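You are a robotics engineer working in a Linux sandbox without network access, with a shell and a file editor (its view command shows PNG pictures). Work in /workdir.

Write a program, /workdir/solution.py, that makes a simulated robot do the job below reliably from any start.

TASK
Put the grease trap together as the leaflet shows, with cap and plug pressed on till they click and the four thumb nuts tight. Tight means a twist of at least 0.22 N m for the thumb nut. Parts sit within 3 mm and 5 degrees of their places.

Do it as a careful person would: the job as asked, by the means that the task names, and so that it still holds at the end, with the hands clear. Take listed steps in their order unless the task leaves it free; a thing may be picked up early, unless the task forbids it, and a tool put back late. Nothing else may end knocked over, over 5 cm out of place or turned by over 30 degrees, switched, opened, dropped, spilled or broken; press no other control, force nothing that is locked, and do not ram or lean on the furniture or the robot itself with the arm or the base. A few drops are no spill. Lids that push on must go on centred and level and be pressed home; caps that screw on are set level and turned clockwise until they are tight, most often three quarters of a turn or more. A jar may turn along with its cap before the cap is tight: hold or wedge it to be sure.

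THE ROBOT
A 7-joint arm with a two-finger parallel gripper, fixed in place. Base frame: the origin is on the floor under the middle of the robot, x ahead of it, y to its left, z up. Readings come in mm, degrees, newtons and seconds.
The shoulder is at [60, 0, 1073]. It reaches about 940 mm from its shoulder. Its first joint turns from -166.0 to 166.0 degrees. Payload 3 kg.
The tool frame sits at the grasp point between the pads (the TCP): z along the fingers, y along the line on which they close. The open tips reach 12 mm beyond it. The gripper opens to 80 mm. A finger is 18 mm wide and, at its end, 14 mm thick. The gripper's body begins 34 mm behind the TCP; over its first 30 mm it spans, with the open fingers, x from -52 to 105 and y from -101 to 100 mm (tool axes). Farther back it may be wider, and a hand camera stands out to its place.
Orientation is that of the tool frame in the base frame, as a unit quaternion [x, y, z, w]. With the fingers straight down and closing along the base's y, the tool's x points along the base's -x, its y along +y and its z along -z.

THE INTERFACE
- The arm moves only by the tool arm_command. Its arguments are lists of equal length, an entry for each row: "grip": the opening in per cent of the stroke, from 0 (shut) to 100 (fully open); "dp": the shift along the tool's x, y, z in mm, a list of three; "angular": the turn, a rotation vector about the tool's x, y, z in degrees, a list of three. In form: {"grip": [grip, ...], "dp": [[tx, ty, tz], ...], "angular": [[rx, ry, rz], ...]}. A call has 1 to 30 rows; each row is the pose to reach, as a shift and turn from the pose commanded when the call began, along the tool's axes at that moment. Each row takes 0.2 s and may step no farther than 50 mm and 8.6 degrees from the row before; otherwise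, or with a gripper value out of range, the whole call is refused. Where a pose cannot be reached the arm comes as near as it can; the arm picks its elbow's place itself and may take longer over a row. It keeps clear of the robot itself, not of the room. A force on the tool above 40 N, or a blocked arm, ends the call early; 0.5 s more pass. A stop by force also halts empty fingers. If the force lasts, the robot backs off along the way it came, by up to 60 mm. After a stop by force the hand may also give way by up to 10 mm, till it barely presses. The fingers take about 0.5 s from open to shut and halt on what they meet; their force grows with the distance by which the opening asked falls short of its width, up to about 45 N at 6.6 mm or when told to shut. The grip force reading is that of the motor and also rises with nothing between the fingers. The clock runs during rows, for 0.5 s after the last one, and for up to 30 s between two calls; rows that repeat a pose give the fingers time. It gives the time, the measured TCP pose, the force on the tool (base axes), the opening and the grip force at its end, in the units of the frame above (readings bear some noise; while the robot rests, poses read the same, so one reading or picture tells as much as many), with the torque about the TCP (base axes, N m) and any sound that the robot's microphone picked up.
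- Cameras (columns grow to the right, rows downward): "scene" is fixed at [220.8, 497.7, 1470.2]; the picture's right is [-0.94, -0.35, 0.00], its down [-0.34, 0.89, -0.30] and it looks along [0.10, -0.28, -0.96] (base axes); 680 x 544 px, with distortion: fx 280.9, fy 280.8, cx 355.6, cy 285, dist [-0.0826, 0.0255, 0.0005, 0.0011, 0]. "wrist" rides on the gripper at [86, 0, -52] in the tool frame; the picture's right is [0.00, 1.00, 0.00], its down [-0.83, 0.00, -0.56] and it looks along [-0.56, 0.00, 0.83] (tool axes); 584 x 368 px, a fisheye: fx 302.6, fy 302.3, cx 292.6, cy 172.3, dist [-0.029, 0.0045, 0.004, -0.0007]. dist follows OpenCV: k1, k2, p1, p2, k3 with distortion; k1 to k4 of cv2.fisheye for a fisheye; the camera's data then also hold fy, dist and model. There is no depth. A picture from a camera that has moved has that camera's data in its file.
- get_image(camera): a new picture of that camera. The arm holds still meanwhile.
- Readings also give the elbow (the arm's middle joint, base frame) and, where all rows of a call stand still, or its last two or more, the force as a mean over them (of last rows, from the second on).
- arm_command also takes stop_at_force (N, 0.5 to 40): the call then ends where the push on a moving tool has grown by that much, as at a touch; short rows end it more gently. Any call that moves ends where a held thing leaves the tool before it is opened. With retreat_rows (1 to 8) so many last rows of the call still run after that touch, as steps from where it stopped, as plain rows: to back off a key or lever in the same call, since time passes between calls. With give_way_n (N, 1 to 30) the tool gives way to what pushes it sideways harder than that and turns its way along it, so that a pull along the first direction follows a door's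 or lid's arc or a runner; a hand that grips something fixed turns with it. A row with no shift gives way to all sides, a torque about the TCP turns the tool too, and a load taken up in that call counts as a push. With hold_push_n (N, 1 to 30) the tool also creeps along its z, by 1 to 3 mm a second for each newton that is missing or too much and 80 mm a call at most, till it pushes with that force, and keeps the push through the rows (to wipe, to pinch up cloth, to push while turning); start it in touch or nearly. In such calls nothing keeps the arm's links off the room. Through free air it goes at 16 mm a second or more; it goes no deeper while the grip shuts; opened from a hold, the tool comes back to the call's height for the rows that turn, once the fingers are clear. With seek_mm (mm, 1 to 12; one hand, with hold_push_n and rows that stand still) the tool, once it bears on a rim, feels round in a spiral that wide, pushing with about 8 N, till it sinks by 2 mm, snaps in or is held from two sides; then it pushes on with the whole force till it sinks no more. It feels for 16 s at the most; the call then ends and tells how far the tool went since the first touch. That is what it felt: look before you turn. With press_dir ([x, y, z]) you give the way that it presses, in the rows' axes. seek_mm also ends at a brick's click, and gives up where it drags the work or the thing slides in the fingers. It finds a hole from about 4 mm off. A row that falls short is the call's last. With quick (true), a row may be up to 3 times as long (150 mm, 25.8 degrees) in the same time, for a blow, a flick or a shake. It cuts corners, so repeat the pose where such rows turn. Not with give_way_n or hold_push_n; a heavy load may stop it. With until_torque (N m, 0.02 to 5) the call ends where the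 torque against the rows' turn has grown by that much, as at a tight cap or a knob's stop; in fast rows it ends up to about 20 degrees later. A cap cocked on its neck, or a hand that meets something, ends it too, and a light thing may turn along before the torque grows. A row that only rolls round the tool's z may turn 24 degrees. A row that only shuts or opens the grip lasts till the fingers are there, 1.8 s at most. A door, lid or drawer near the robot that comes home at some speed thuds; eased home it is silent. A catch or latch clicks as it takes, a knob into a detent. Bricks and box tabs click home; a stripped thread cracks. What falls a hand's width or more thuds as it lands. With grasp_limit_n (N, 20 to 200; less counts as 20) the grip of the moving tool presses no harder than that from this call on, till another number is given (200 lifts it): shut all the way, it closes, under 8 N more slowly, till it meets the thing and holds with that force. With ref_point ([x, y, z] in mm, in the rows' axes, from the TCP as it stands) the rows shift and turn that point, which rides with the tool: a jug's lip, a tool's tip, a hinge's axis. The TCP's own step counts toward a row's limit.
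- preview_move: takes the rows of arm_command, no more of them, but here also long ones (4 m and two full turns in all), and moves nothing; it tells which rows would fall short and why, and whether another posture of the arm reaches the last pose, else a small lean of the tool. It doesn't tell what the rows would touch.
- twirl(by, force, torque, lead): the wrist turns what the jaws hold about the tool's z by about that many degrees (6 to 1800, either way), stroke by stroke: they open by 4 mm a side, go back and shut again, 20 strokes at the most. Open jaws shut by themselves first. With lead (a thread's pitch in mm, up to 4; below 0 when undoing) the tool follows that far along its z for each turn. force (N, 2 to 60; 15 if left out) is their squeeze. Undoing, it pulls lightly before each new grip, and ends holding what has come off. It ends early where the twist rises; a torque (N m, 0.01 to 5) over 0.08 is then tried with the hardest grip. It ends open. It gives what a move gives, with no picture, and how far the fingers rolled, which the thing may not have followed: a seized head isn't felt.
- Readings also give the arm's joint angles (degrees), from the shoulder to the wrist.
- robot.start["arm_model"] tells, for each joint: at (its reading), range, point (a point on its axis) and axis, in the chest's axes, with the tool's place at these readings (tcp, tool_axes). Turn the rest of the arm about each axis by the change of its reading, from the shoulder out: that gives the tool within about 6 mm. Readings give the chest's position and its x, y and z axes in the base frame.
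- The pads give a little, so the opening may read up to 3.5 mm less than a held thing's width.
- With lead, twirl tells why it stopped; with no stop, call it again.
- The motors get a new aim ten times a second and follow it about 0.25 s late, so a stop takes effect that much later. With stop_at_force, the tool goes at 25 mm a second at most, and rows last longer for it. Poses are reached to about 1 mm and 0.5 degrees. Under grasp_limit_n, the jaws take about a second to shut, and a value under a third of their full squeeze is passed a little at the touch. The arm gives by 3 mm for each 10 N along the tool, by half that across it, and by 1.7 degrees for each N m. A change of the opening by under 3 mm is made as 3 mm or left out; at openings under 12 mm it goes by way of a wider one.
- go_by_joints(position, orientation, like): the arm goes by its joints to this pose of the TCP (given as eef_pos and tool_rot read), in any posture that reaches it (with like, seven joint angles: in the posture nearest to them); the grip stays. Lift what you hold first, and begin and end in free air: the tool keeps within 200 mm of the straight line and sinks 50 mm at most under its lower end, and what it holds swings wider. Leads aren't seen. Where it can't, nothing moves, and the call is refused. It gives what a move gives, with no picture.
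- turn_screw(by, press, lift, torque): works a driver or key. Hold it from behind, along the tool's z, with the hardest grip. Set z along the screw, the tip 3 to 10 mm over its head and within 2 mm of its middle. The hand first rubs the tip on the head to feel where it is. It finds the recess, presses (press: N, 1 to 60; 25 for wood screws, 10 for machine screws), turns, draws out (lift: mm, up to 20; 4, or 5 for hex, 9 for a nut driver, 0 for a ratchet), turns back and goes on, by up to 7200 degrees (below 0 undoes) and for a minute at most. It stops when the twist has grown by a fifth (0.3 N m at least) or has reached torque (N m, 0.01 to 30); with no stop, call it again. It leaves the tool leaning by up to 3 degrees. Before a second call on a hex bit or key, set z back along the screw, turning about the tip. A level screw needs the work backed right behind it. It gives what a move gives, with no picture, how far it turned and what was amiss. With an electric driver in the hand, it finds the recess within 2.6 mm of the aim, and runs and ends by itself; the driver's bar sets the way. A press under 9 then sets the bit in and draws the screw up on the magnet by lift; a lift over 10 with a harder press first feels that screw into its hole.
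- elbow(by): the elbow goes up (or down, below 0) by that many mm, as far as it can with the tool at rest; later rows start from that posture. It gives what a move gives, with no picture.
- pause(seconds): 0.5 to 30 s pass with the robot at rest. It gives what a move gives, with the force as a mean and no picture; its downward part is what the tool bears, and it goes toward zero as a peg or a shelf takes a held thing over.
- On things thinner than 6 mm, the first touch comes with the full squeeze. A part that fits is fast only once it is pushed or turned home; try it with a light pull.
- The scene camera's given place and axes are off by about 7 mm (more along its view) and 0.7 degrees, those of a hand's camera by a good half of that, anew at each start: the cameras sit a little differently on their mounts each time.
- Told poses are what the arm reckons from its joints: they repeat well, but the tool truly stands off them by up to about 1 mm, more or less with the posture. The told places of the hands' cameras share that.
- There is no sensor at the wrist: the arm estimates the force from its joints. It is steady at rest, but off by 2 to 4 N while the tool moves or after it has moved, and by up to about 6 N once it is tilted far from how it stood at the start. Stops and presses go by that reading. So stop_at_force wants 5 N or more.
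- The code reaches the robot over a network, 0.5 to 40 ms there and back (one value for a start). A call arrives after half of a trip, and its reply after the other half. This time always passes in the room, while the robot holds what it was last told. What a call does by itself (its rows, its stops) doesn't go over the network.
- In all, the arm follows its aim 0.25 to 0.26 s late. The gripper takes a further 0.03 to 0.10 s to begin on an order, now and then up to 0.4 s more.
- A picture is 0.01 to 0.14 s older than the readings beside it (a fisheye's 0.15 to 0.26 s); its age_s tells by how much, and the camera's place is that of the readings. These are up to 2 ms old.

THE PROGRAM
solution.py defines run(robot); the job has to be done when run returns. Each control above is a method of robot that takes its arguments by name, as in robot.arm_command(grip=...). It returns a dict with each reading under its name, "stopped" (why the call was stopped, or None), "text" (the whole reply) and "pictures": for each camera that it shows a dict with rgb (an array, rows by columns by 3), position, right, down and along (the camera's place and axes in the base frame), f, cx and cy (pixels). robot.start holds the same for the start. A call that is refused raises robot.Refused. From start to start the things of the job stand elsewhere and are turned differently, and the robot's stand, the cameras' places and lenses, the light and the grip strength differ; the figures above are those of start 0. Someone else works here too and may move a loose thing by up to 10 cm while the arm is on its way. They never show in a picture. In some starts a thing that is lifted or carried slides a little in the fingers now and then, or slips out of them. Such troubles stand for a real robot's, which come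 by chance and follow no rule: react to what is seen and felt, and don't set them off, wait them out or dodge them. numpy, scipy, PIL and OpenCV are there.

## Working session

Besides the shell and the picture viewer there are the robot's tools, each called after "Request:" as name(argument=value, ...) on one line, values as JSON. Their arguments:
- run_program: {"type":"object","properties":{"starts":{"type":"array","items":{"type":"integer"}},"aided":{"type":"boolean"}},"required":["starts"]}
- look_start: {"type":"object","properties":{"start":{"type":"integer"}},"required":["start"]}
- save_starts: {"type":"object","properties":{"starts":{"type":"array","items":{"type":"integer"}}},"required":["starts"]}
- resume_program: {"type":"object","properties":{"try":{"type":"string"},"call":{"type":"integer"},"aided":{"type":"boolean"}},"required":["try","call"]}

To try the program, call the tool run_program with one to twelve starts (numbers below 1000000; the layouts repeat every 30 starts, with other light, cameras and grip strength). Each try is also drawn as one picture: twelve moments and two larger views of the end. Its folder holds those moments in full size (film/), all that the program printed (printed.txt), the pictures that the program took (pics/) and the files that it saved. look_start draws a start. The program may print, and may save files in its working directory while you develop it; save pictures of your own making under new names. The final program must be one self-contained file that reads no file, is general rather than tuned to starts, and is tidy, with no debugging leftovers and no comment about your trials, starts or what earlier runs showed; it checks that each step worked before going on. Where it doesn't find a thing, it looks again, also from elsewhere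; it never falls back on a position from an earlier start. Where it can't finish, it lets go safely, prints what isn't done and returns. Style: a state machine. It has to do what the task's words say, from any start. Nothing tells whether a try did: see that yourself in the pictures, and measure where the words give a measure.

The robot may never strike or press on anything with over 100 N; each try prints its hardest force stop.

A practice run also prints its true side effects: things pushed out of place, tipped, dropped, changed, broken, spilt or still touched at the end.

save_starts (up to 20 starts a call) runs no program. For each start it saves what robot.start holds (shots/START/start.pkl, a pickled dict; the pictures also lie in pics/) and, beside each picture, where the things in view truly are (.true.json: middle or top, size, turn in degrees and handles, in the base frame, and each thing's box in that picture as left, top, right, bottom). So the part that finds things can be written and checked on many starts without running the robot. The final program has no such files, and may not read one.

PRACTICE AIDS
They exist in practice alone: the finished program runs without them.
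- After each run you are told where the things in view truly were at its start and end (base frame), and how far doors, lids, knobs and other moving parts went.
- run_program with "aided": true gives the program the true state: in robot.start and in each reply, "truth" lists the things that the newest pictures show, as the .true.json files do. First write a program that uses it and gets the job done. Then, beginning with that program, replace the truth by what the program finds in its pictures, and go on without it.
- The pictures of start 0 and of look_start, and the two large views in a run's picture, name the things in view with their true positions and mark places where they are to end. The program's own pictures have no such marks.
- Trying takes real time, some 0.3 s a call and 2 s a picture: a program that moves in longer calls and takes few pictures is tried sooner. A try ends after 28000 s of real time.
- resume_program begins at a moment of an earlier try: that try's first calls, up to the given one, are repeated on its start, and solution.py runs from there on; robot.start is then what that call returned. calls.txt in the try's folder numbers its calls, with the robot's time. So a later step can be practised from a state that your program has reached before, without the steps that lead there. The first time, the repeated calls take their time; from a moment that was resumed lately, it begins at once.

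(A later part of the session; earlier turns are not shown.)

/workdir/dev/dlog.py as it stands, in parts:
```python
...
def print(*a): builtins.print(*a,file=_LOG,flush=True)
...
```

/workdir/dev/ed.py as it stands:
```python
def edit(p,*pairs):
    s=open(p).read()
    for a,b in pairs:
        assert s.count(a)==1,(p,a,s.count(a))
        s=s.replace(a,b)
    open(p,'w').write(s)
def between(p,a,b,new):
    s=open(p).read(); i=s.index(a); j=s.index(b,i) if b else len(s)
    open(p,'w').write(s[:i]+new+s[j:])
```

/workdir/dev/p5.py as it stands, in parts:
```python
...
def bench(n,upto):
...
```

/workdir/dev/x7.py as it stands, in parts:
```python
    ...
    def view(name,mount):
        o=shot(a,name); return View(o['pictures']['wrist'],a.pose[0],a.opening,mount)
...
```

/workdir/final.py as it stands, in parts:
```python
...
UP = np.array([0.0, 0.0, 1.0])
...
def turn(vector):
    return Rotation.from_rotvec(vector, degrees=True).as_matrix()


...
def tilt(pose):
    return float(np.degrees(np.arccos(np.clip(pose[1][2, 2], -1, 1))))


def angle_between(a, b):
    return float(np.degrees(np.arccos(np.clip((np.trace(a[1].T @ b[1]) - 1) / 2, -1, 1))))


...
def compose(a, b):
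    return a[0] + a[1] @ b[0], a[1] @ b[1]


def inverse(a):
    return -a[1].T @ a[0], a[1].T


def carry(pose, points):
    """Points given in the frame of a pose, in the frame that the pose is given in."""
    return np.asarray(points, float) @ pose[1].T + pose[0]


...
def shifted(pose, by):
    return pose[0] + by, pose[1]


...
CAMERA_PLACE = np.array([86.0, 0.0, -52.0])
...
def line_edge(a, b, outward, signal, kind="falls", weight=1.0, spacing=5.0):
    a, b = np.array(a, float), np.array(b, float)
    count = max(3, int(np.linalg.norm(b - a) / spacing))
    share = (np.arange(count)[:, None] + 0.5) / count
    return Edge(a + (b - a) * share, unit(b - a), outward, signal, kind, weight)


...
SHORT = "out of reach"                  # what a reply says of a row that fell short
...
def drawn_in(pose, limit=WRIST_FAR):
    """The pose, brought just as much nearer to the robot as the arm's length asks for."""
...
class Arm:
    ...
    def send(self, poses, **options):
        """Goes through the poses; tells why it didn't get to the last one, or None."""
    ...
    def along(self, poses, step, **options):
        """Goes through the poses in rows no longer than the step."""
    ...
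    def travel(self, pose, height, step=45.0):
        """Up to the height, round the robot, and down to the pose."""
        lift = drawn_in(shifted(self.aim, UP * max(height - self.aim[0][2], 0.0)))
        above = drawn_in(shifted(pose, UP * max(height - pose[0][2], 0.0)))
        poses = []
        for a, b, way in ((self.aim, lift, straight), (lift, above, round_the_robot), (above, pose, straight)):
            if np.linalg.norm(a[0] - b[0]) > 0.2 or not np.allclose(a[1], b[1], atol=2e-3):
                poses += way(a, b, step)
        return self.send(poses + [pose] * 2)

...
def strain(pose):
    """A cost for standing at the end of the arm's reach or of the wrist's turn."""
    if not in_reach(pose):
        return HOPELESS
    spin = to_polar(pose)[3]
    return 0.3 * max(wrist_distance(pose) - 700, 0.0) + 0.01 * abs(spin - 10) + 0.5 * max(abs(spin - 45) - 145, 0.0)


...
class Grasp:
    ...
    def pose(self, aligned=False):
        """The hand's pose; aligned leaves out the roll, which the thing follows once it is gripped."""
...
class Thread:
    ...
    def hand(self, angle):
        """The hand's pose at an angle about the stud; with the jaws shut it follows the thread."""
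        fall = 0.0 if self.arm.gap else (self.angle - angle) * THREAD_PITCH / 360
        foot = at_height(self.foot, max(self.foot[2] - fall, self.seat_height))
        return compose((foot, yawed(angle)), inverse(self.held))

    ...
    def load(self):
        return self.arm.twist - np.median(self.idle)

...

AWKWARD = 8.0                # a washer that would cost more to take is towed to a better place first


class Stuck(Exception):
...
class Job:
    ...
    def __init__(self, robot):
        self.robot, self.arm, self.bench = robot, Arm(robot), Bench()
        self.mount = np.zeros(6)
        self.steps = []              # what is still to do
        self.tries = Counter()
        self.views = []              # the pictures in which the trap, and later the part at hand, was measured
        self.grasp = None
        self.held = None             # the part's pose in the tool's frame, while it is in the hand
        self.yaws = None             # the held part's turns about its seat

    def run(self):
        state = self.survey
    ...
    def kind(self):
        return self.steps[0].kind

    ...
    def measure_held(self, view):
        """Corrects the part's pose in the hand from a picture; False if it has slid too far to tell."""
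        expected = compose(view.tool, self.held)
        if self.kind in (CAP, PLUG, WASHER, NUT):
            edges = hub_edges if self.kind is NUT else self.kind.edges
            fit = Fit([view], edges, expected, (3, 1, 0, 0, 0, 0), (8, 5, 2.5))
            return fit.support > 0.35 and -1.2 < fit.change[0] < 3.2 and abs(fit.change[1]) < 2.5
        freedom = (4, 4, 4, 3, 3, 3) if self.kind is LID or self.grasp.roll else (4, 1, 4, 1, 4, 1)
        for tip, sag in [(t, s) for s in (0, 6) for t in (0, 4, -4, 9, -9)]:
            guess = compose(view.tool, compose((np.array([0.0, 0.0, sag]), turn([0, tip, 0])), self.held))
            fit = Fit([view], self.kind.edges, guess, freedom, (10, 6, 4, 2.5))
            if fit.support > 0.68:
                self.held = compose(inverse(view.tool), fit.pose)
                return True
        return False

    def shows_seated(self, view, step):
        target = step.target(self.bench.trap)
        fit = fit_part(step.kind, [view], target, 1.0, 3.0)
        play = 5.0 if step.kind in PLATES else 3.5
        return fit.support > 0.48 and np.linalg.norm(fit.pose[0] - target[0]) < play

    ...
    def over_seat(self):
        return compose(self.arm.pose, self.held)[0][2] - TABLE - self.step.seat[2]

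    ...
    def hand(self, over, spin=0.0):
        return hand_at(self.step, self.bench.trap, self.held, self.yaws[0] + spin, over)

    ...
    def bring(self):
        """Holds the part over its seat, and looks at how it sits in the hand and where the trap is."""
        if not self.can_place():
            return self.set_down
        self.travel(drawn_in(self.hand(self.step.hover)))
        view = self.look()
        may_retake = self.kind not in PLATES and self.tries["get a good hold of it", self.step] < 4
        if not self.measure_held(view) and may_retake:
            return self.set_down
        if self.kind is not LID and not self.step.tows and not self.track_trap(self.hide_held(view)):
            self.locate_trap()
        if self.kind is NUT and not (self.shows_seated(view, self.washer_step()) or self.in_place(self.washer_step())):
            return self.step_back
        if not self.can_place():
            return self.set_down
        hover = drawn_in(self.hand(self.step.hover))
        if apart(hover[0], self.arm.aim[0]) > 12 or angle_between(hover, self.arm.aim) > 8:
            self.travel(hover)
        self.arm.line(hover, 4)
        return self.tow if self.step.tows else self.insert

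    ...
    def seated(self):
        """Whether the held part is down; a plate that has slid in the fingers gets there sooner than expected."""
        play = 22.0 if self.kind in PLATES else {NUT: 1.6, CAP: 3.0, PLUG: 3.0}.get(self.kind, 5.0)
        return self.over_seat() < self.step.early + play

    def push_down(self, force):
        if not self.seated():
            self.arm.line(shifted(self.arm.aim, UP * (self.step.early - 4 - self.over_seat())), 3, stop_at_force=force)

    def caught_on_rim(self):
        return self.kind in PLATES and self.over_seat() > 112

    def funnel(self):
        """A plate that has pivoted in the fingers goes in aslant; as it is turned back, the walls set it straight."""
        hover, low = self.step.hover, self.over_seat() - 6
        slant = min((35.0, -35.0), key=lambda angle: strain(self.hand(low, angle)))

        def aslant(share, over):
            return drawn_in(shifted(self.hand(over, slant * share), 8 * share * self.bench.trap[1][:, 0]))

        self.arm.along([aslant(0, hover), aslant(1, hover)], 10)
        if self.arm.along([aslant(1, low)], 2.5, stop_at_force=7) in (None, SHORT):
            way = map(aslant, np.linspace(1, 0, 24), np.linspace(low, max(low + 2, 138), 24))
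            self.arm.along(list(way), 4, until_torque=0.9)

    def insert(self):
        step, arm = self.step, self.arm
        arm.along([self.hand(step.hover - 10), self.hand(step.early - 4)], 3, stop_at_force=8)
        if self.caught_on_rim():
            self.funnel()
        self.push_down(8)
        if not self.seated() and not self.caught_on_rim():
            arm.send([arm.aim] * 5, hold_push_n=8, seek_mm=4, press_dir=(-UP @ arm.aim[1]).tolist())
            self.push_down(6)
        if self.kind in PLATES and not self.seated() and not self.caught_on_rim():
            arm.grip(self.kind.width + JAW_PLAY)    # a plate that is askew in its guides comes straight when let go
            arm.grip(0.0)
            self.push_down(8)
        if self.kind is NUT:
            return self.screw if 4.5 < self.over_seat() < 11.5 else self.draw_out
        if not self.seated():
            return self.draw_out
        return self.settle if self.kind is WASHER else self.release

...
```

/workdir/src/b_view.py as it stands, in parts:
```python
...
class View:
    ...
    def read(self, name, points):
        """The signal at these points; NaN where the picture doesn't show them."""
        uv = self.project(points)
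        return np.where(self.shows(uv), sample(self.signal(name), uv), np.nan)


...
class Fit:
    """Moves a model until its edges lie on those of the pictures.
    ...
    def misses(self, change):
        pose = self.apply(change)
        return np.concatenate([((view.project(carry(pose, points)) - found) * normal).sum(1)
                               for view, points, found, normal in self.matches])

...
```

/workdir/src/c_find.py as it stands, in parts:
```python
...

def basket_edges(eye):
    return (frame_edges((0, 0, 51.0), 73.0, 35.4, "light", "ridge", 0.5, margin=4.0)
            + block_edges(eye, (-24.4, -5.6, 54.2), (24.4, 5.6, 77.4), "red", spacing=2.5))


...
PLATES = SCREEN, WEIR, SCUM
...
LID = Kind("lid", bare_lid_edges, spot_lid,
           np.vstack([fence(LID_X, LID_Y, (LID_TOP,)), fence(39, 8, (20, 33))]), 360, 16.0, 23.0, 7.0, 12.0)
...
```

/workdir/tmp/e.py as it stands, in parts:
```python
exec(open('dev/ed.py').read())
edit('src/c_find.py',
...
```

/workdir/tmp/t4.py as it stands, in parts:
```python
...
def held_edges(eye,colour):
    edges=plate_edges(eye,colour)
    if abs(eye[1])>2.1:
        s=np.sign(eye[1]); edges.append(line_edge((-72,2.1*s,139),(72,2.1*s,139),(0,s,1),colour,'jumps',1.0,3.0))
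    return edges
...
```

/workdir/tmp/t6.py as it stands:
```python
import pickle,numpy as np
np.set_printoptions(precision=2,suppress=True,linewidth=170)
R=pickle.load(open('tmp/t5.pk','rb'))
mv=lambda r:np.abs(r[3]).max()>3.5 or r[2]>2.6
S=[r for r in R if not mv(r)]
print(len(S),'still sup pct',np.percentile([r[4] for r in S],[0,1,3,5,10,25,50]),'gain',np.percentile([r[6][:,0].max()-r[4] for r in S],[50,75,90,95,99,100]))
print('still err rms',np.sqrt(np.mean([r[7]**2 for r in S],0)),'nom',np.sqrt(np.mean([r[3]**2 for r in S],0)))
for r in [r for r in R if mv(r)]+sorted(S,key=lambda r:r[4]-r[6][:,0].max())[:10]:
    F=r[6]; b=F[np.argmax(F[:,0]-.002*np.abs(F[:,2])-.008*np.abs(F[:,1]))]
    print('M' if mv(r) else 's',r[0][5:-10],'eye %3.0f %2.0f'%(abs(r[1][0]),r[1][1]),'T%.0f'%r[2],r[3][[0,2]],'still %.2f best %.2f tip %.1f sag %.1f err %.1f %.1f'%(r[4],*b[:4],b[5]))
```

```bash
cd /workdir; python3 tmp/t6.py; sed -n 215,348p src/c_find.py
```

```text
268 still sup pct [0.53 0.66 0.74 0.8  0.86 0.94 1.  ] gain [0.   0.02 0.07 0.12 0.24 0.37]
still err rms [0.75 0.65 0.49] nom [0.73 0.54 0.48]
M 020_start105/v025 eye  72  2 T6 [ 8.65 -0.38] still 0.74 best 0.89 tip 0.8 sag -2.3 err 8.1 -2.8
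M 020_start105/v027 eye  68  3 T11 [11.65 -1.82] still 0.58 best 1.00 tip 4.6 sag -1.3 err 7.0 -4.2
M 020_start105/v029 eye  71  3 T19 [17.47 -0.32] still 0.50 best 0.87 tip 9.9 sag -2.8 err 7.3 -6.2
M 027_start130/v097 eye  41 -0 T2 [3.92 1.88] still 1.00 best 1.00 tip -0.3 sag 0.6 err 4.1 2.6
M 027_start130/v099 eye  38 -0 T3 [11.44  1.28] still 1.00 best 1.00 tip 0.3 sag 5.2 err 9.0 5.9
M 027_start142/v016 eye  92  4 T0 [  0.47 -16.8 ] still 0.69 best 0.91 tip 0.2 sag 18.6 err 0.5 1.8
M 033_start145/v022 eye  90 -1 T0 [ -0.09 -17.6 ] still 0.79 best 1.00 tip -0.3 sag 16.5 err 0.4 -1.1
M 039_start152/v028 eye  76 -1 T1 [ -0.99 -11.5 ] still 0.85 best 0.94 tip -0.8 sag 8.6 err 0.8 -2.8
M 041_start162/v023 eye  79 -7 T-0 [-195.69 -184.66] still 0.26 best 0.28 tip 0.2 sag 5.5 err -191.5 -178.3
M 041_start162/v089 eye  70  7 T7 [ 7.59 -8.45] still 0.72 best 0.93 tip -1.3 sag 5.1 err 5.6 -3.1
M 051_start162/v025 eye  59 -6 T5 [-4.43 -1.14] still 0.88 best 0.91 tip -1.0 sag 1.7 err -3.4 0.8
M 053_start120/v018 eye  91 -0 T13 [-14.77   2.9 ] still 0.22 best 0.95 tip -12.9 sag 1.7 err -0.9 2.8
M 053_start132/v024 eye 120  1 T8 [6.19 6.74] still 0.32 best 1.00 tip -8.0 sag 0.8 err -2.2 2.6
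M 053_start137/v017 eye  95  1 T13 [-13.24   1.95] still 0.32 best 1.00 tip -13.2 sag -0.0 err 1.0 0.4
M 053_start137/v028 eye  74  1 T14 [15.52  2.41] still 0.41 best 0.74 tip 13.5 sag -1.1 err 1.1 -0.5
M 054_start210/v021 eye  88  1 T-0 [ -0.85 -11.6 ] still 0.81 best 1.00 tip 0.1 sag 13.1 err -0.8 1.5
M 054_start220/v026 eye  47 -3 T-0 [ -6.28 -15.03] still 0.74 best 1.00 tip -9.5 sag 1.3 err 6.0 -11.3
s 054_start218/v013 eye  86 -3 T-0 [0.46 0.  ] still 0.53 best 0.90 tip 0.5 sag 3.3 err 0.6 3.3
s 023_start127/v018 eye  79  0 T0 [-1.09 -0.2 ] still 0.65 best 1.00 tip 0.8 sag 3.0 err 0.3 2.8
s 027_start141/v021 eye  82  5 T-0 [ 1.13 -0.51] still 0.74 best 1.00 tip -0.1 sag 0.7 err 0.5 0.2
s 053_start128/v027 eye  89  1 T1 [0.95 0.46] still 0.74 best 0.96 tip 1.5 sag -0.1 err -0.5 0.3
s 033_start120/v027 eye  79  0 T-0 [-0.22 -0.7 ] still 0.79 best 0.98 tip 0.0 sag 0.6 err -0.1 -0.1
s 051_start163/v025 eye  81  5 T-0 [ 0.64 -0.5 ] still 0.80 best 0.98 tip 0.5 sag 5.9 err 1.1 5.4
s 020_start118/v035 eye  70 -1 T-0 [ 1.31 -0.11] still 0.82 best 1.00 tip -0.2 sag 1.4 err 0.2 1.1
s 039_start161/v021 eye  91 -4 T-0 [0.54 0.3 ] still 0.61 best 0.79 tip -1.3 sag 1.3 err -1.0 1.5
s 027_start130/v089 eye  49  0 T-0 [ 0.14 -0.78] still 0.83 best 1.00 tip 0.3 sag 5.3 err -2.0 4.2
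s 023_start143/v018 eye  89 -3 T-0 [-0.35 -0.2 ] still 0.76 best 0.90 tip 2.3 sag -0.9 err 3.6 -1.1
    edges: object            # its outline, as seen from a place
    spot: object             # guesses of its pose in a picture
    body: np.ndarray         # points on its surface
    period: float            # the turn after which it is the same again; 0 if it is round
    width: float = 0.0       # between the jaws
    hold: float = 0.0        # the TCP's height over its foot
    floor: float = 2.0       # the height over its foot that the finger tips must stay above
    leeway: float = 0.0      # how far along its length it may be taken off its middle
    foot: float = TABLE      # the height at which it waits
    count: int = 1
    lobes: int = 0
    tilts: tuple = ()        # how it can lie when it has fallen over
    spot_fallen: object = None    # guesses of its pose then
    waist: float = 0.0       # the place on its axis at which it is taken then

    def __post_init__(self):
        self.extent = np.array([at_height(self.body.min(0), 0.0), self.body.max(0)])
        self.size, self.height = np.hypot(*self.extent[1, :2]), self.extent[1, 2]

    def outline(self, pose):
        return standing_washer_edges if self is WASHER and tilt(pose) > 45 else self.edges


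def by_rings(height, signal, *rings):
    return lambda view, z: spot_rings(view, z + height, signal, rings)


def plate(name, colour):
    return Kind(name, lambda eye: plate_edges(eye, colour), lambda view, z: spot_plate(view, z, colour),
                fence(77, 2, np.linspace(7, 139, 12)), 180, 4.0, 131.0, leeway=45.0, foot=TABLE + 8)


def knob(name, stem, head, likeness, width, hold, floor, count=1):
    """A lobed head on a short stem."""
    spot = by_rings(18, likeness, (head.radius, 1), (head.radius + 9, 0))
    return Kind(name, lambda eye: turned_edges(eye, (head, stem)), spot,
                np.vstack([ring(width / 2, (head.low, head.top)), ring(stem.radius, [0.0])]), 0, width, hold, floor,
                count=count, lobes=head.lobes, tilts=(54, 90, 180), spot_fallen=spot, waist=(head.low + head.top) / 2)


STUD_POINTS = np.vstack([ring(4, (158, 167, STUD_Z), stud) for stud in STUDS])
TRAP = Kind("trap", rim_edges, spot_rim, np.vstack(
    [fence(RIM_X + 1.5, RIM_Y + 1.5, np.linspace(8, 152, 13)), STUD_POINTS]
    + [fence(16, 14, (152,), stud) for stud in STUDS]
    + [fence(14, 27, np.linspace(72, 132, 6), (x, 0)) for x in (-150, 150)]), 180)
SCREEN, WEIR, SCUM = plate("screen plate", "green"), plate("weir plate", "yellow"), plate("scum plate", "blue")
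PLATES = SCREEN, WEIR, SCUM
RACK = fence(86, 22, (0, 20))    # the share of the plates' stand that is round one plate
BASKET = Kind("basket", basket_edges, spot_basket,
              np.vstack([fence(74, 37, (15, 27, 39, 51)), fence(24, 6, (66, 78))]), 180, 12.0, 77.0, 56.0, 10.0)
PIPE = Kind("dip pipe", pipe_edges, by_rings(118, "light", (14.4, 0), (18, 1), (22, 0)),
            ring(18, np.linspace(0, 118, 11)), 0, 36.0, 120.0, tilts=(90,), spot_fallen=spot_lying_pipe, waist=100.0)
CAP = knob("cap", Drum(0, 10, 14, "blue"), Drum(10, 25.5, 19.8, "blue", 12, 1.0), "is blue", 40.0, 29.0, 11.4)
PLUG = knob("plug", Drum(0, 7.5, 12, "orange"), Drum(7.5, 23.5, 18.8, "orange", 10, 1.2), "is orange", 38.0, 26.0, 9.5)
LID = Kind("lid", bare_lid_edges, spot_lid,
           np.vstack([fence(LID_X, LID_Y, (LID_TOP,)), fence(39, 8, (20, 33))]), 360, 16.0, 23.0, 7.0, 12.0)
WASHER = Kind("washer", washer_edges, by_rings(9, "light", (4.4, 0.4), (13, 1), (19, 0)), ring(13, (0, 9)),
              0, 26.0, 13.7, 1.7, count=4, tilts=(90,), spot_fallen=by_rings(20, "light", (9, 1), (19, 0)), waist=4.5)
NUT = knob("thumb nut", Drum(0, 13.6, 8.2, "yellow"), Drum(13.6, 26, 17, "black", 6, 3.4), "black", 36.0, 23.0, 2.0, 4)
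PRESSED = PIPE, CAP, PLUG
FALLEN = 25.0                # the tilt beyond which a part counts as lying
PARTS = [SCREEN, WEIR, SCUM, BASKET, PIPE, CAP, LID, PLUG, WASHER, NUT]


def best_of(fits):
    return max(fits, key=lambda fit: fit.support)


def middle_of(kind, pose):
    return carry(pose, UP * kind.height / 2)


def fit_part(kind, views, guess, shift, rise=0.0, lean=0.0, reaches=(7, 4, 2.5)):
    """The fit near a guess; lobes are tried in two turns."""
    spin = 10.0 if kind.lobes else (shift / 2 if kind.period else 0.0)
    return best_of(Fit(views, kind.outline(guess), spun(guess, angle), (shift, shift, rise, lean, lean, spin), reaches)
                   for angle in ((0, 180 / kind.lobes) if kind.lobes else (0,)))


def fit_fallen(kind, views, middle, heading, z):
    """The best fit among the ways in which a part can lie on a level, about this middle."""
    fits, half_lobe = [], 180 / kind.lobes if kind.lobes else 0.0
    for angle in kind.tilts:
        for way in [0] if kind is PIPE else (0, half_lobe) if angle == 180 else range(0, 360, 45):
            axes = yawed(heading + way) @ turn([0, angle, 0]) @ yawed(half_lobe)
            guess = at_height(middle - axes[:, 2] * kind.height / 2, z - (kind.body @ axes[2]).min()), axes
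            level = guess[0], np.eye(3)
            fits.append(Fit(views, kind.outline(guess), guess, (5, 5, 0, 0, 0, 15), (8, 4, 2.5), frame=level))
    return best_of(fits)


def fit_askew(kind, views, guess):
    """The best fit of a plate, the basket or the lid that leans on something, its top about where the guess has it."""
    top = UP * kind.height
    guesses = [compose(guess, (top - turn([lean, 0, 0]) @ top, turn([lean, 0, 0])))
               for lean in (range(-24, 25, 12) if kind in PLATES else [0])]
    return best_of(fit_part(kind, views, guess, 8.0, 10.0, 8.0, (12, 8, 4, 2.5)) for guess in guesses)


def askew_fits(kind, view, views, z):
    """Such fits wherever one of the pictures has a likeness of the part, on a level or propped up over it."""
    fits = [fit_askew(kind, views, (at_height(place, z + rise), axes))
            for rise in ([0] if kind in PLATES else [0, 20]) for (place, axes), _ in kind.spot(view, z + rise)]
    return [fit for fit in fits if tilt(fit.pose) < FALLEN]


def seat_fits(kind, views, seat, rises):
    """Fits of a part that stands so far over its seat or beside it, or leans out of it."""
    guesses, fits = [shifted(seat, UP * rise) for rise in rises], []
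    for foot, axes in [] if kind.period else list(guesses):
        for top in [top for (top, _), _ in kind.spot(views[0], foot[2]) if 4 < apart(top, foot) < 70]:
            guesses.append((at_height(top, foot[2]), axes))
            guesses += [(foot, turn(np.degrees(np.cross(UP, top - foot)) / kind.height) @ axes)] * (kind is PIPE)
    for view in views if kind.period else []:
        fits += [fit for fit in askew_fits(kind, view, views, seat[0][2]) if apart(fit.pose[0], seat[0]) < 150]
    return fits + [fit_part(kind, views, guess, 6.0, 6.0, 5.0) for guess in guesses]


def sightings(kind, view, z, slack=0.0, fallen=False):
    """Things of a kind that a picture shows on a level, give or take the slack: (pose, score), the best first."""
    fits = [(fit_part(kind, [view], (at_height(place, z), axes), 6.0, slack, slack / 8), likeness)
            for (place, axes), likeness in kind.spot(view, z) if apart(place, SHOULDER) < 1000]
    upright = [fit.pose[0] for fit, _ in fits if fit.support > 0.7]
    for (place, axes), likeness in kind.spot_fallen(view, z) if fallen and kind.tilts else []:
        if likeness > 0.55 and apart(place, SHOULDER) < 1000 and all(apart(place, other) > 15 for other in upright):
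            fits.append((fit_fallen(kind, [view], place, bearing(axes[:, 0]), z), min(0.9 * likeness, 0.8)))
    if fallen and kind.period and not upright:
        fits += [(fit, 0.8) for fit in askew_fits(kind, view, [view], z)]
    scored = [(fit.pose, fit.support * likeness * min(1.0, fit.shown / 0.7)) for fit, likeness in fits]
    kept, spacing = [], 60 if kind.period else 20
    for pose, score in sorted(scored, key=lambda sighting: -sighting[1]):
        if score > 0.3 and all(apart(middle_of(kind, pose), middle_of(kind, other)) > spacing for other, _ in kept):
            kept.append((pose, score))
    return kept
```

```bash
cd /workdir; cat > tmp/t7.py <<'E'
exec(open('tmp/t4.py').read().split('def old')[0])
COL=dict(zip(PLATES,('green','yellow','blue')))
def one(f):
    v=load(f); d=v.d; k=[k for k in PLATES if k.name==d['kind']][0]; T=[t for t in d['truth'] if t['name']==k.name][0]
    nom=compose(v.tool,d['held']); e0=carry(inverse(nom),T['centre'])-UP*69.5
    tt=np.degrees(np.arcsin(min((np.ptp(T['foot_top_z'])-139.2)/150,1))) if T['tilt']<5 else T['tilt']
    if tt>20 or np.abs(e0).max()>50: return None
    G=[]
    for model in (k.edges,lambda e:held_edges(e,COL[k])):
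      F=[]
      for tip,sag in [(0,0),(0,6),(0,12),(0,18),(4,0),(-4,0),(9,0),(-9,0),(5,8),(-5,8)]:
        guess=compose(v.tool,compose((np.array([0.,0,sag]),turn([0,tip,0])),d['held']))
        fit=Fit([v],model,guess,(1,1.5,2.5,1.5,1.5,1.5),(10,6,4,2.5),frame=v.tool)
        m=fit.misses(fit.change); sc=(fit.clarity*np.exp(-.5*(m/.6)**2)).sum()/max((fit.weights*fit.visible).sum(),1e-6)
        F.append([fit.support,tip+fit.change[4],sag+fit.change[2],*(carry(inverse(fit.pose),T['centre'])-UP*69.5),tilt(fit.pose),sc])
      G.append(F)
    return f,carry(inverse(nom),v.eye),tt,e0,np.array(G)
if __name__=='__main__':
    R=[r for r in Pool(2).map(one,V) if r]; pickle.dump(R,open('tmp/t7.pk','wb'))
E
time python3 tmp/t7.py; cat > tmp/t8.py <<'E'
import pickle,numpy as np
np.set_printoptions(precision=1,suppress=True,linewidth=170)
R=pickle.load(open('tmp/t7.pk','rb'))
mv=lambda r:np.abs(r[3]).max()>3.5 or r[2]>2.6
def pick(r,m,c,pb):
    F=r[4][m]; p=.008 if abs(r[1][0])>79 else pb
    b=F[np.argmax(F[:,c]-.002*np.abs(F[:,2])-p*np.abs(F[:,1]))]
    moved=(b[2]>7 or abs(b[1])>3.5) and b[0]>.6
    return moved,(b[3:6] if moved else r[3]),b
for m in (0,1):
  for c in (0,7):
    for pb in (.008,.02):
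        P=[pick(r,m,c,pb) for r in R]
        print('model',m,'score',c,'pb',pb,'false',[(r[0][5:17],p[1][[0,2]].round(1).tolist()) for r,p in zip(R,P) if p[0] and not mv(r)],'\n    moved err',[int(round(np.hypot(p[1][0],p[1][2]))) for r,p in zip(R,P) if mv(r)],'low',sum(p[2][0]<.6 for p in P))
print([ (r[0][5:17],int(abs(r[1][0]))) for r in R if mv(r)], sum(abs(r[1][0])<=79 for r in R),len(R))
E
python3 tmp/t8.py
```

```text
model 0 score 0 pb 0.008 false [('020_start110', [1.5, 7.9]), ('020_start110', [5.9, 5.8]), ('041_start163', [0.8, 9.8]), ('051_start162', [3.2, 3.3]), ('051_start163', [1.0, 6.8]), ('052_start162', [7.9, 7.1]), ('054_start213', [-0.1, 10.2]), ('054_start213', [-4.1, -0.2]), ('054_start219', [-1.5, 8.2])] 
    moved err [9, 8, 9, 4, 12, 1, 1, 3, 11, 5, 3, 3, 1, 1, 2, 13] low 0
model 0 score 0 pb 0.02 false [('020_start110', [1.5, 7.9]), ('041_start163', [0.8, 9.8]), ('051_start163', [1.0, 6.8]), ('054_start213', [-0.1, 10.2]), ('054_start213', [-4.1, -0.2]), ('054_start219', [-1.5, 8.2])] 
    moved err [9, 8, 17, 4, 12, 1, 1, 3, 11, 5, 3, 3, 1, 1, 2, 13] low 0
model 0 score 7 pb 0.008 false [('020_start110', [1.2, 12.0]), ('020_start112', [-3.7, 14.4]), ('020_start115', [3.4, -0.5]), ('020_start118', [3.7, 0.3]), ('020_start90/', [-0.3, 9.7]), ('023_start125', [3.8, 0.6]), ('023_start127', [-4.9, -1.4]), ('023_start146', [1.9, 9.7]), ('027_start130', [4.9, 10.3]), ('027_start130', [4.4, 0.3]), ('033_start120', [-4.1, -1.8]), ('041_start163', [1.1, 14.9]), ('051_start163', [1.5, 9.4]), ('051_start181', [-0.7, 10.3]), ('052_start162', [7.9, 7.1]), ('054_start213', [-4.1, -0.2])] 
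    moved err [9, 8, 26, 4, 12, 3, 2, 2, 11, 5, 3, 6, 1, 1, 2, 7] low 0
model 0 score 7 pb 0.02 false [('020_start110', [1.2, 12.0]), ('020_start112', [-3.7, 14.4]), ('020_start90/', [-0.3, 9.7]), ('023_start127', [-4.9, -1.4]), ('023_start146', [1.9, 9.7]), ('027_start130', [4.9, 10.3]), ('033_start120', [-4.1, -1.8]), ('041_start163', [1.1, 14.9]), ('051_start163', [1.5, 9.4]), ('051_start181', [-0.7, 10.3]), ('052_start162', [3.1, 2.8]), ('054_start213', [-4.1, -0.2])] 
    moved err [9, 8, 17, 4, 12, 3, 2, 2, 11, 5, 3, 6, 1, 1, 2, 7] low 0
model 1 score 0 pb 0.008 false [('041_start163', [0.8, 9.6]), ('051_start176', [0.2, 9.2]), ('051_start182', [0.9, 8.0])] 
    moved err [9, 8, 10, 4, 12, 2, 1, 3, 11, 5, 3, 3, 1, 1, 2, 13] low 0
model 1 score 0 pb 0.02 false [('041_start163', [0.8, 9.6]), ('051_start176', [0.2, 9.2]), ('051_start182', [0.9, 8.0])] 
    moved err [9, 8, 10, 4, 12, 2, 1, 3, 11, 5, 3, 3, 1, 1, 2, 7] low 0
model 1 score 7 pb 0.008 false [('020_start115', [3.4, -0.5]), ('020_start118', [3.7, 0.3]), ('023_start125', [3.8, 0.6]), ('023_start127', [-4.9, -1.4]), ('027_start130', [4.9, 10.3]), ('027_start130', [4.4, 0.3]), ('027_start142', [0.7, 7.9]), ('033_start120', [-4.1, -1.8]), ('041_start163', [0.8, 9.6]), ('051_start182', [0.9, 8.0]), ('054_start218', [-0.5, 11.7])] 
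    moved err [5, 8, 26, 4, 12, 2, 2, 2, 6, 5, 3, 6, 1, 1, 2, 7] low 0
model 1 score 7 pb 0.02 false [('023_start127', [-4.9, -1.4]), ('027_start130', [4.9, 10.3]), ('027_start142', [0.7, 7.9]), ('033_start120', [-4.1, -1.8]), ('041_start163', [0.8, 9.6]), ('051_start182', [0.9, 8.0]), ('054_start218', [-0.5, 11.7])] 
    moved err [9, 8, 26, 4, 12, 2, 2, 2, 6, 5, 3, 6, 1, 1, 2, 7] low 0
[('020_start105', 72), ('020_start105', 68), ('020_start105', 71), ('027_start130', 40), ('027_start130', 38), ('027_start142', 91), ('033_start145', 89), ('039_start152', 76), ('041_start162', 69), ('051_start162', 59), ('053_start120', 91), ('053_start132', 120), ('053_start137', 95), ('053_start137', 74), ('054_start210', 87), ('054_start220', 46)] 54 284
real	0m44.851s
user	1m24.998s
sys	0m1.595s
```

```bash
cd /workdir; cat > tmp/e1.py <<'E'
exec(open('dev/ed.py').read())
edit('src/d_arm.py',("""        return self.send(poses + [pose] * 2)""","""        stopped = self.send(poses + [pose] * 2)
        if np.linalg.norm(self.aim[0] - self.pose[0]) > 1.2 or angle_between(self.aim, self.pose) > 0.8:
            self.aim = self.pose    # an earlier stop has left the commanded pose in doubt; in free air it is this one
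        return stopped"""))
edit('src/c_find.py',("""def basket_edges(eye):""","""def with_bevel(edges, eye):
    \"\"\"A plate's outline and the edge between its top and its near face, which shows only from close by.\"\"\"
    side = np.sign(eye[1])
    ends = [(x, 2.1 * side, 139) for x in (-72, 72)]
    return edges + [line_edge(*ends, (0, side, 1), edges[0].signal, "jumps", spacing=3.0)] * int(abs(eye[1]) > 2.1)


def basket_edges(eye):"""))
edit('src/f_job.py',
("""        self.yaws = None             # the held part's turns about its seat
""","""        self.yaws = None             # the held part's turns about its seat
        self.square = True           # whether the held part is known to sit as it was taken
"""),
("""        freedom = (4, 4, 4, 3, 3, 3) if self.kind is LID or self.grasp.roll else (4, 1, 4, 1, 4, 1)
""","""        if self.kind in PLATES:
            return self.measure_plate(view)
        freedom = (4, 4, 4, 3, 3, 3) if self.kind is LID or self.grasp.roll else (4, 1, 4, 1, 4, 1)
"""),
("""    def shows_seated(self, view, step):""","""    def measure_plate(self, view):
        \"\"\"A plate can slide along the fingers or pivot in them; the two look alike unless its end is in view.\"\"\"
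        end_shows, options = abs(carry(inverse(self.held), CAMERA_PLACE)[0]) > 79, []
        for tip, sag in (0, 0), (0, 6), (0, 12), (0, 18), (4, 0), (-4, 0), (9, 0), (-9, 0), (5, 8), (-5, 8):
            guess = compose(view.tool, compose((UP * sag, turn([0, tip, 0])), self.held))
            fit = Fit([view], lambda eye: with_bevel(self.kind.edges(eye), eye), guess, (1, 1.5, 2.5, 1.5, 1.5, 1.5),
                      (10, 6, 4, 2.5), frame=view.tool)
            tip, sag = abs(tip + fit.change[4]), abs(sag + fit.change[2])
            options.append((fit.support - 0.002 * sag - (0.008 if end_shows else 0.02) * tip, sag > 7 or tip > 3.5, fit))
        _, moved, fit = max(options, key=lambda option: option[0])
        if moved and fit.support > 0.6:
            self.held = compose(inverse(view.tool), fit.pose)
        return end_shows and not moved and fit.support > 0.6

    def shows_seated(self, view, step):"""),
("""        if not self.measure_held(view) and may_retake:
            return self.set_down
""","""        self.square = self.measure_held(view)
        if not self.square and may_retake:
            return self.set_down
"""),
)
between('src/f_job.py','    def funnel(self):','        self.push_down(8)\n        if not self.seated() and not self.caught_on_rim():','''    def funnel(self, low):
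        """A plate goes in aslant, so far over its seat; as it is turned back over the guides, the walls centre it."""
        arm, hover, high = self.arm, self.step.hover, max(low + 2, OVER_GUIDES)
        slant = min((35, -35, 27, -27, 19, -19), key=lambda angle: strain(self.hand(low, angle)) - abs(angle))

        def aslant(share, over):
            return drawn_in(shifted(self.hand(over, slant * share), 8 * share * self.bench.trap[1][:, 0]))

        arm.along([aslant(0, hover), aslant(1, hover)], 10)
        if arm.along([aslant(1, low)], 2.5, stop_at_force=7) not in (None, SHORT):
            return
        way = list(map(aslant, np.linspace(1, 0, 24), np.linspace(low, high, 24)))
        for rise in (8, 16, 24):
            if arm.along(way, 4, until_torque=0.9) in (None, SHORT):
                return
            way = [aslant(share, high + rise) for share in np.linspace(0.3, 0, 8)]

    def insert(self):
        step, arm = self.step, self.arm
        if self.kind in PLATES and not self.square:
            self.funnel(OVER_GUIDES - 2)
        arm.along([self.hand(min(step.hover - 10, self.over_seat())), self.hand(step.early - 4)], 3, stop_at_force=8)
        if self.caught_on_rim():
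            self.funnel(self.over_seat() - 6)
''')
edit('src/f_job.py',("""AWKWARD = 8.0                # a washer that would cost more to take is towed to a better place first
""","""AWKWARD = 8.0                # a washer that would cost more to take is towed to a better place first
OVER_GUIDES = 138.5          # how far over its seat a plate is between the trap's walls, but not yet in its guides
"""))
E
python3 tmp/e1.py; sh dev/mk.sh; python3 dev/lint.py; awk 'length>120' final.py; grep -n "def funnel" -A32 src/f_job.py | tail -16; cat dev/ed.py
```

```text
undefined set()
unused set()
lines 2145 long 0
            options.append((fit.support - 0.002 * sag - (0.008 if end_shows else 0.02) * tip, sag > 7 or tip > 3.5, fit))
491-    def insert(self):
492-        step, arm = self.step, self.arm
493-        if self.kind in PLATES and not self.square:
494-            self.funnel(OVER_GUIDES - 2)
495-        arm.along([self.hand(min(step.hover - 10, self.over_seat())), self.hand(step.early - 4)], 3, stop_at_force=8)
496-        if self.caught_on_rim():
497-            self.funnel(self.over_seat() - 6)
498-        self.push_down(8)
499-        if not self.seated() and not self.caught_on_rim():
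500-            arm.send([arm.aim] * 5, hold_push_n=8, seek_mm=4, press_dir=(-UP @ arm.aim[1]).tolist())
501-            self.push_down(6)
502-        if self.kind in PLATES and not self.seated() and not self.caught_on_rim():
503-            arm.grip(self.kind.width + JAW_PLAY)    # a plate that is askew in its guides comes straight when let go
504-            arm.grip(0.0)
505-            self.push_down(8)
506-        if self.kind is NUT:
def edit(p,*pairs):
    s=open(p).read()
    for a,b in pairs:
        assert s.count(a)==1,(p,a,s.count(a))
        s=s.replace(a,b)
    open(p,'w').write(s)
def between(p,a,b,new):
    s=open(p).read(); i=s.index(a); j=s.index(b,i) if b else len(s)
    open(p,'w').write(s[:i]+new+s[j:])
```

```bash
cd /workdir; cat > tmp/e2.py <<'E'
exec(open('dev/ed.py').read())
edit('src/f_job.py',("""            tip, sag = abs(tip + fit.change[4]), abs(sag + fit.change[2])
            options.append((fit.support - 0.002 * sag - (0.008 if end_shows else 0.02) * tip, sag > 7 or tip > 3.5, fit))
""","""            tip, sag = abs(tip + fit.change[4]), abs(sag + fit.change[2])
            score = fit.support - 0.002 * sag - (0.008 if end_shows else 0.02) * tip
            options.append((score, sag > 7 or tip > 3.5, fit))
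"""))
E
python3 tmp/e2.py; sh dev/mk.sh; grep -a -n "washer" runs/054_start221/log.txt | grep -a "^[0-9]*:\[" | cut -c1-190 | sed -n 1,60p
```

```text
231:[556s c244 639r] go_on washer 
232:[556s c244 639r] find washer 
238:[564s c248 652r] approach washer at [ 62.2 510.8 740. ] tilt 0 pitch 0 roll 0 off 0 slant 0 swerve 0 aside False spin -10 room 12
242:[577s c251 659r] take washer 
243:[588s c255 668r] bring washer held [ 0.1  0.  13.7] open 24.0 F [-1.1  0.2 -1.5]
248:[593s c258 674r] insert washer 
249:[597s c259 679r] settle washer 
254:[610s c273 691r] release washer over 0.0 F [-0.1 -0.8  0.2] xy [0.3 0.1]
255:[612s c276 692r] check washer sounds 
259:[614s c278 694r] go_on washer 
260:[614s c278 694r] find washer 
266:[625s c285 705r] approach washer at [250.7 367.8 740. ] tilt 0 pitch 0 roll 0 off 0 slant 0 swerve 0 aside False spin 10 room 12
270:[638s c288 712r] take washer 
271:[649s c292 720r] bring washer held [ 0.3  0.  13.7] open 25.0 F [ 1.   0.8 -1.5]
276:[652s c295 725r] insert washer 
277:[655s c296 729r] settle washer 
282:[668s c310 742r] release washer over 1.1 F [-0.4  0.8  1. ] xy [-0.6  0.2]
283:[671s c313 746r] check washer sounds 
287:[672s c315 748r] go_on washer 
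288:[672s c315 748r] find washer 
294:[680s c319 757r] approach washer at [674.5 297.6 740. ] tilt 0 pitch 0 roll 0 off 0 slant 0 swerve 0 aside False spin 10 room 12
298:[692s c322 764r] take washer 
299:[703s c326 773r] bring washer held [ 1.7  0.  13.1] open 24.0 F [-0.9 -1.   0.3]
304:[708s c329 780r] insert washer 
305:[712s c330 787r] settle washer 
310:[724s c344 805r] release washer over 1.2 F [-1.4 -1.2 -0.2] xy [-1.4  0.7]
311:[727s c347 808r] check washer sounds 
315:[728s c349 809r] go_on washer 
316:[728s c349 809r] find washer 
322:[735s c353 822r] approach washer at [288.6 409.8 740. ] tilt 0 pitch 8 roll 0 off 0 slant 1 swerve 0 aside False spin 0 room 11
326:[750s c356 829r] take washer 
327:[756s c360 833r] back_off washer 
328:[760s c361 835r] find washer 
344:[770s c368 860r] find washer 
360:[784s c375 884r] approach washer at [374.  405.7 740. ] tilt 0 pitch 28 roll 0 off 0 slant 1 swerve 0 aside False spin -10 room -2
361:[808s c380 897r] back_off washer 
362:[811s c381 899r] find washer 
378:[821s c388 917r] approach washer at [373.7 405.5 740. ] tilt 0 pitch 28 roll 0 off 0 slant 1 swerve 0.3 aside False spin 30 room -3
386:[844s c394 930r] take washer 
387:[847s c395 943r] back_off washer 
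388:[852s c396 951r] find washer 
404:[860s c403 970r] approach washer at [373.9 405.2 740. ] tilt 0 pitch 28 roll 0 off 0 slant 1 swerve 0 aside False spin 10 room -4
412:[881s c406 989r] take washer 
413:[884s c407 1002r] back_off washer 
414:[887s c408 1008r] find washer 
430:[897s c412 1026r] approach washer at [374.1 405.7 740. ] tilt 0 pitch 28 roll 0 off 0 slant 1 swerve 0 aside False spin -10 room -2
431:[917s c414 1035r] back_off washer 
432:[920s c415 1037r] find washer 
448:[930s c422 1047r] find washer 
464:[946s c429 1059r] find washer 
465:[946s c429 1059r] search washer 
472:[958s c435 1072r] find washer 
488:[971s c442 1083r] find washer 
504:[988s c450 1097r] find washer 
520:[998s c454 1108r] find washer 
536:[1006s c458 1117r] find washer 
552:[1015s c462 1128r] find washer 
568:[1028s c466 1140r] find washer 
584:[1043s c473 1153r] approach washer at [649.5  -7.6 753. ] tilt 90 pitch 22 roll 0 off 0 slant 0 swerve 0 aside True spin 80 room 12
592:[1055s c476 1160r] back_off washer 
```

```bash
cd /workdir; sed -n 316,331p runs/054_start221/log.txt | cut -c1-260; sed -n 360,362p runs/054_start221/log.txt | cut -c1-200;  sed -n 378,388p runs/054_start221/log.txt | cut -c1-260; ls runs/054_start221/ | sed -n 70,80p; cat dev/ev.sh; cat dev/show.py
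```

```text
[728s c349 809r] find washer 
    look v070_find [ 255.4  349.  1039.3] spin 0 err [ 0.6 -0.2 -0.7] q3 11.2
    look v071_find [ 350.2  376.5 1040.1] spin 99 err [0.2 0.3 0.1] q3 -3.4
      noted
      noted
      fit_part confirm [288.6 409.8 740. ] tilt 0 [0.3 0.  0.  0.  0.  0. ] sup 0.76 shown 1.00
[735s c353 822r] approach washer at [288.6 409.8 740. ] tilt 0 pitch 8 roll 0 off 0 slant 1 swerve 0 aside False spin 0 room 11
    look v072_approach [286.4 405.6 804.6] spin 0 err [ 0.6  0.7 -0.2] q3 6.1
      fit_part approach [288.8 410.  740. ] tilt 0 [0.2 0.2 0.  0.  0.  0. ] sup 0.81 shown 1.00
      view sup 0.81
[750s c356 829r] take washer 
[756s c360 833r] back_off washer 
[760s c361 835r] find washer 
    look v073_find [ 218.7  408.8 1039.9] spin -68 err [-0.1 -0.2 -0.1] q3 2.4
      truth nylon washer [379.0, 685.0, 902.0] tilt 0 local [-79.9  99.4 162. ]
      truth nylon washer [356.0, 433.0, 902.0] tilt 0 local [ 78.7 -97.8 162. ]
[784s c375 884r] approach washer at [374.  405.7 740. ] tilt 0 pitch 28 roll 0 off 0 slant 1 swerve 0 aside False spin -10 room -2
[808s c380 897r] back_off washer 
[811s c381 899r] find washer 
[821s c388 917r] approach washer at [373.7 405.5 740. ] tilt 0 pitch 28 roll 0 off 0 slant 1 swerve 0.3 aside False spin 30 room -3
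    look v079_approach [358.7 385.4 806.3] spin 30 err [-0.2 -0.6 -0.2] q3 -24.0
      truth nylon washer [379.0, 686.0, 902.0] tilt 0 local [-80.6 100.1 162. ]
      truth nylon washer [356.0, 433.0, 902.0] tilt 0 local [ 78.7 -97.8 162. ]
      truth nylon washer [374.0, 406.0, 744.0] tilt 0 local [ 110.4 -104.7    4. ]
      truth nylon washer [493.0, 574.0, 902.0] tilt 0 local [ 79.2  98.8 162. ]
      fit_part approach [374.2 406.8 740. ] tilt 0 [0.5 1.3 0.  0.  0.  0. ] sup 0.65 shown 1.00
      view sup 0.65
[844s c394 930r] take washer 
[847s c395 943r] back_off washer 
[852s c396 951r] find washer 
v063_bring.pkl
v064_check.pkl
v065_find.pkl
v066_find.pkl
v067_approach.pkl
v068_bring.pkl
v069_check.pkl
v070_find.pkl
v071_find.pkl
v072_approach.pkl
v073_find.pkl
#!/bin/sh
# usage: ev.sh run from to : compact log between two call numbers
f=runs/$1/log.txt; [ -f $f ] || f=runs/$1/printed.txt
awk -v a=$2 -v b=$3 '/^\[[0-9]+s c/{split($2,x,"c");c=x[2]+0} c>=a&&c<=b' $f | grep -v "^      load " | cut -c1-${4:-210}
import sys,pickle,cv2,numpy as np
# show.py out scale cols files...
out,sc,cols=sys.argv[1],float(sys.argv[2]),int(sys.argv[3]); ims=[]
for f in sys.argv[4:]:
    rot=f.endswith('@'); f=f.rstrip('@')
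    crop=None
    if ':' in f: f,c=f.split(':'); crop=list(map(int,c.split(',')))
    if f.endswith('pkl'):
        im=pickle.load(open(f,'rb'))['pic']['rgb']; im=(im if im.ndim==3 else cv2.imdecode(im,1))[:,:,::-1].copy()
    else: im=cv2.imread(f)
    if crop: im=im[crop[1]:crop[3],crop[0]:crop[2]]
    if rot: im=im[::-1,::-1]
    im=cv2.resize(im,None,fx=sc,fy=sc,interpolation=cv2.INTER_CUBIC if sc>1 else cv2.INTER_AREA); cv2.putText(im,f.split('/')[-1][:-4],(4,16),0,.55,(0,255,255),1); ims.append(im)
H=max(i.shape[0] for i in ims);W=max(i.shape[1] for i in ims)
ims=[cv2.copyMakeBorder(i,0,H-i.shape[0],0,W-i.shape[1],0) for i in ims]
while len(ims)%cols: ims.append(np.zeros_like(ims[0]))
cv2.imwrite(out,np.vstack([np.hstack(ims[k:k+cols]) for k in range(0,len(ims),cols)]))
```

```bash
cd /workdir; sed -n 352,362p runs/054_start221/calls.txt | cut -c1-330; python3 dev/show.py tmp/o.png 1 2 runs/054_start221/v072_approach.pkl runs/054_start221/v074_find.pkl; python3 - <<'E'
import pickle
for n in ('v071_find','v072_approach','v073_find','v074_find'):
    d=pickle.load(open(f'/workdir/runs/054_start221/{n}.pkl','rb')); print(n,[(t['name'],t['centre'],t['tilt']) for t in d['truth'] if 'washer' in t['name'] and t['centre'][2]<800])
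E
```

```text
352 735.3 s get_image
353 742.4 s arm_command
354 749.6 s arm_command
355 749.6 s get_image
356 753.6 s arm_command
357 754.5 s arm_command
358 755.2 s arm_command
359 756.1 s arm_command
360 759.5 s arm_command
361 762.4 s arm_command
362 763.1 s arm_command
v071_find [('nylon washer', [288.0, 410.0, 744.0], 0)]
v072_approach [('nylon washer', [288.0, 410.0, 744.0], 0)]
v073_find [('nylon washer', [374.0, 406.0, 744.0], 0)]
v074_find [('nylon washer', [374.0, 406.0, 744.0], 0)]
```

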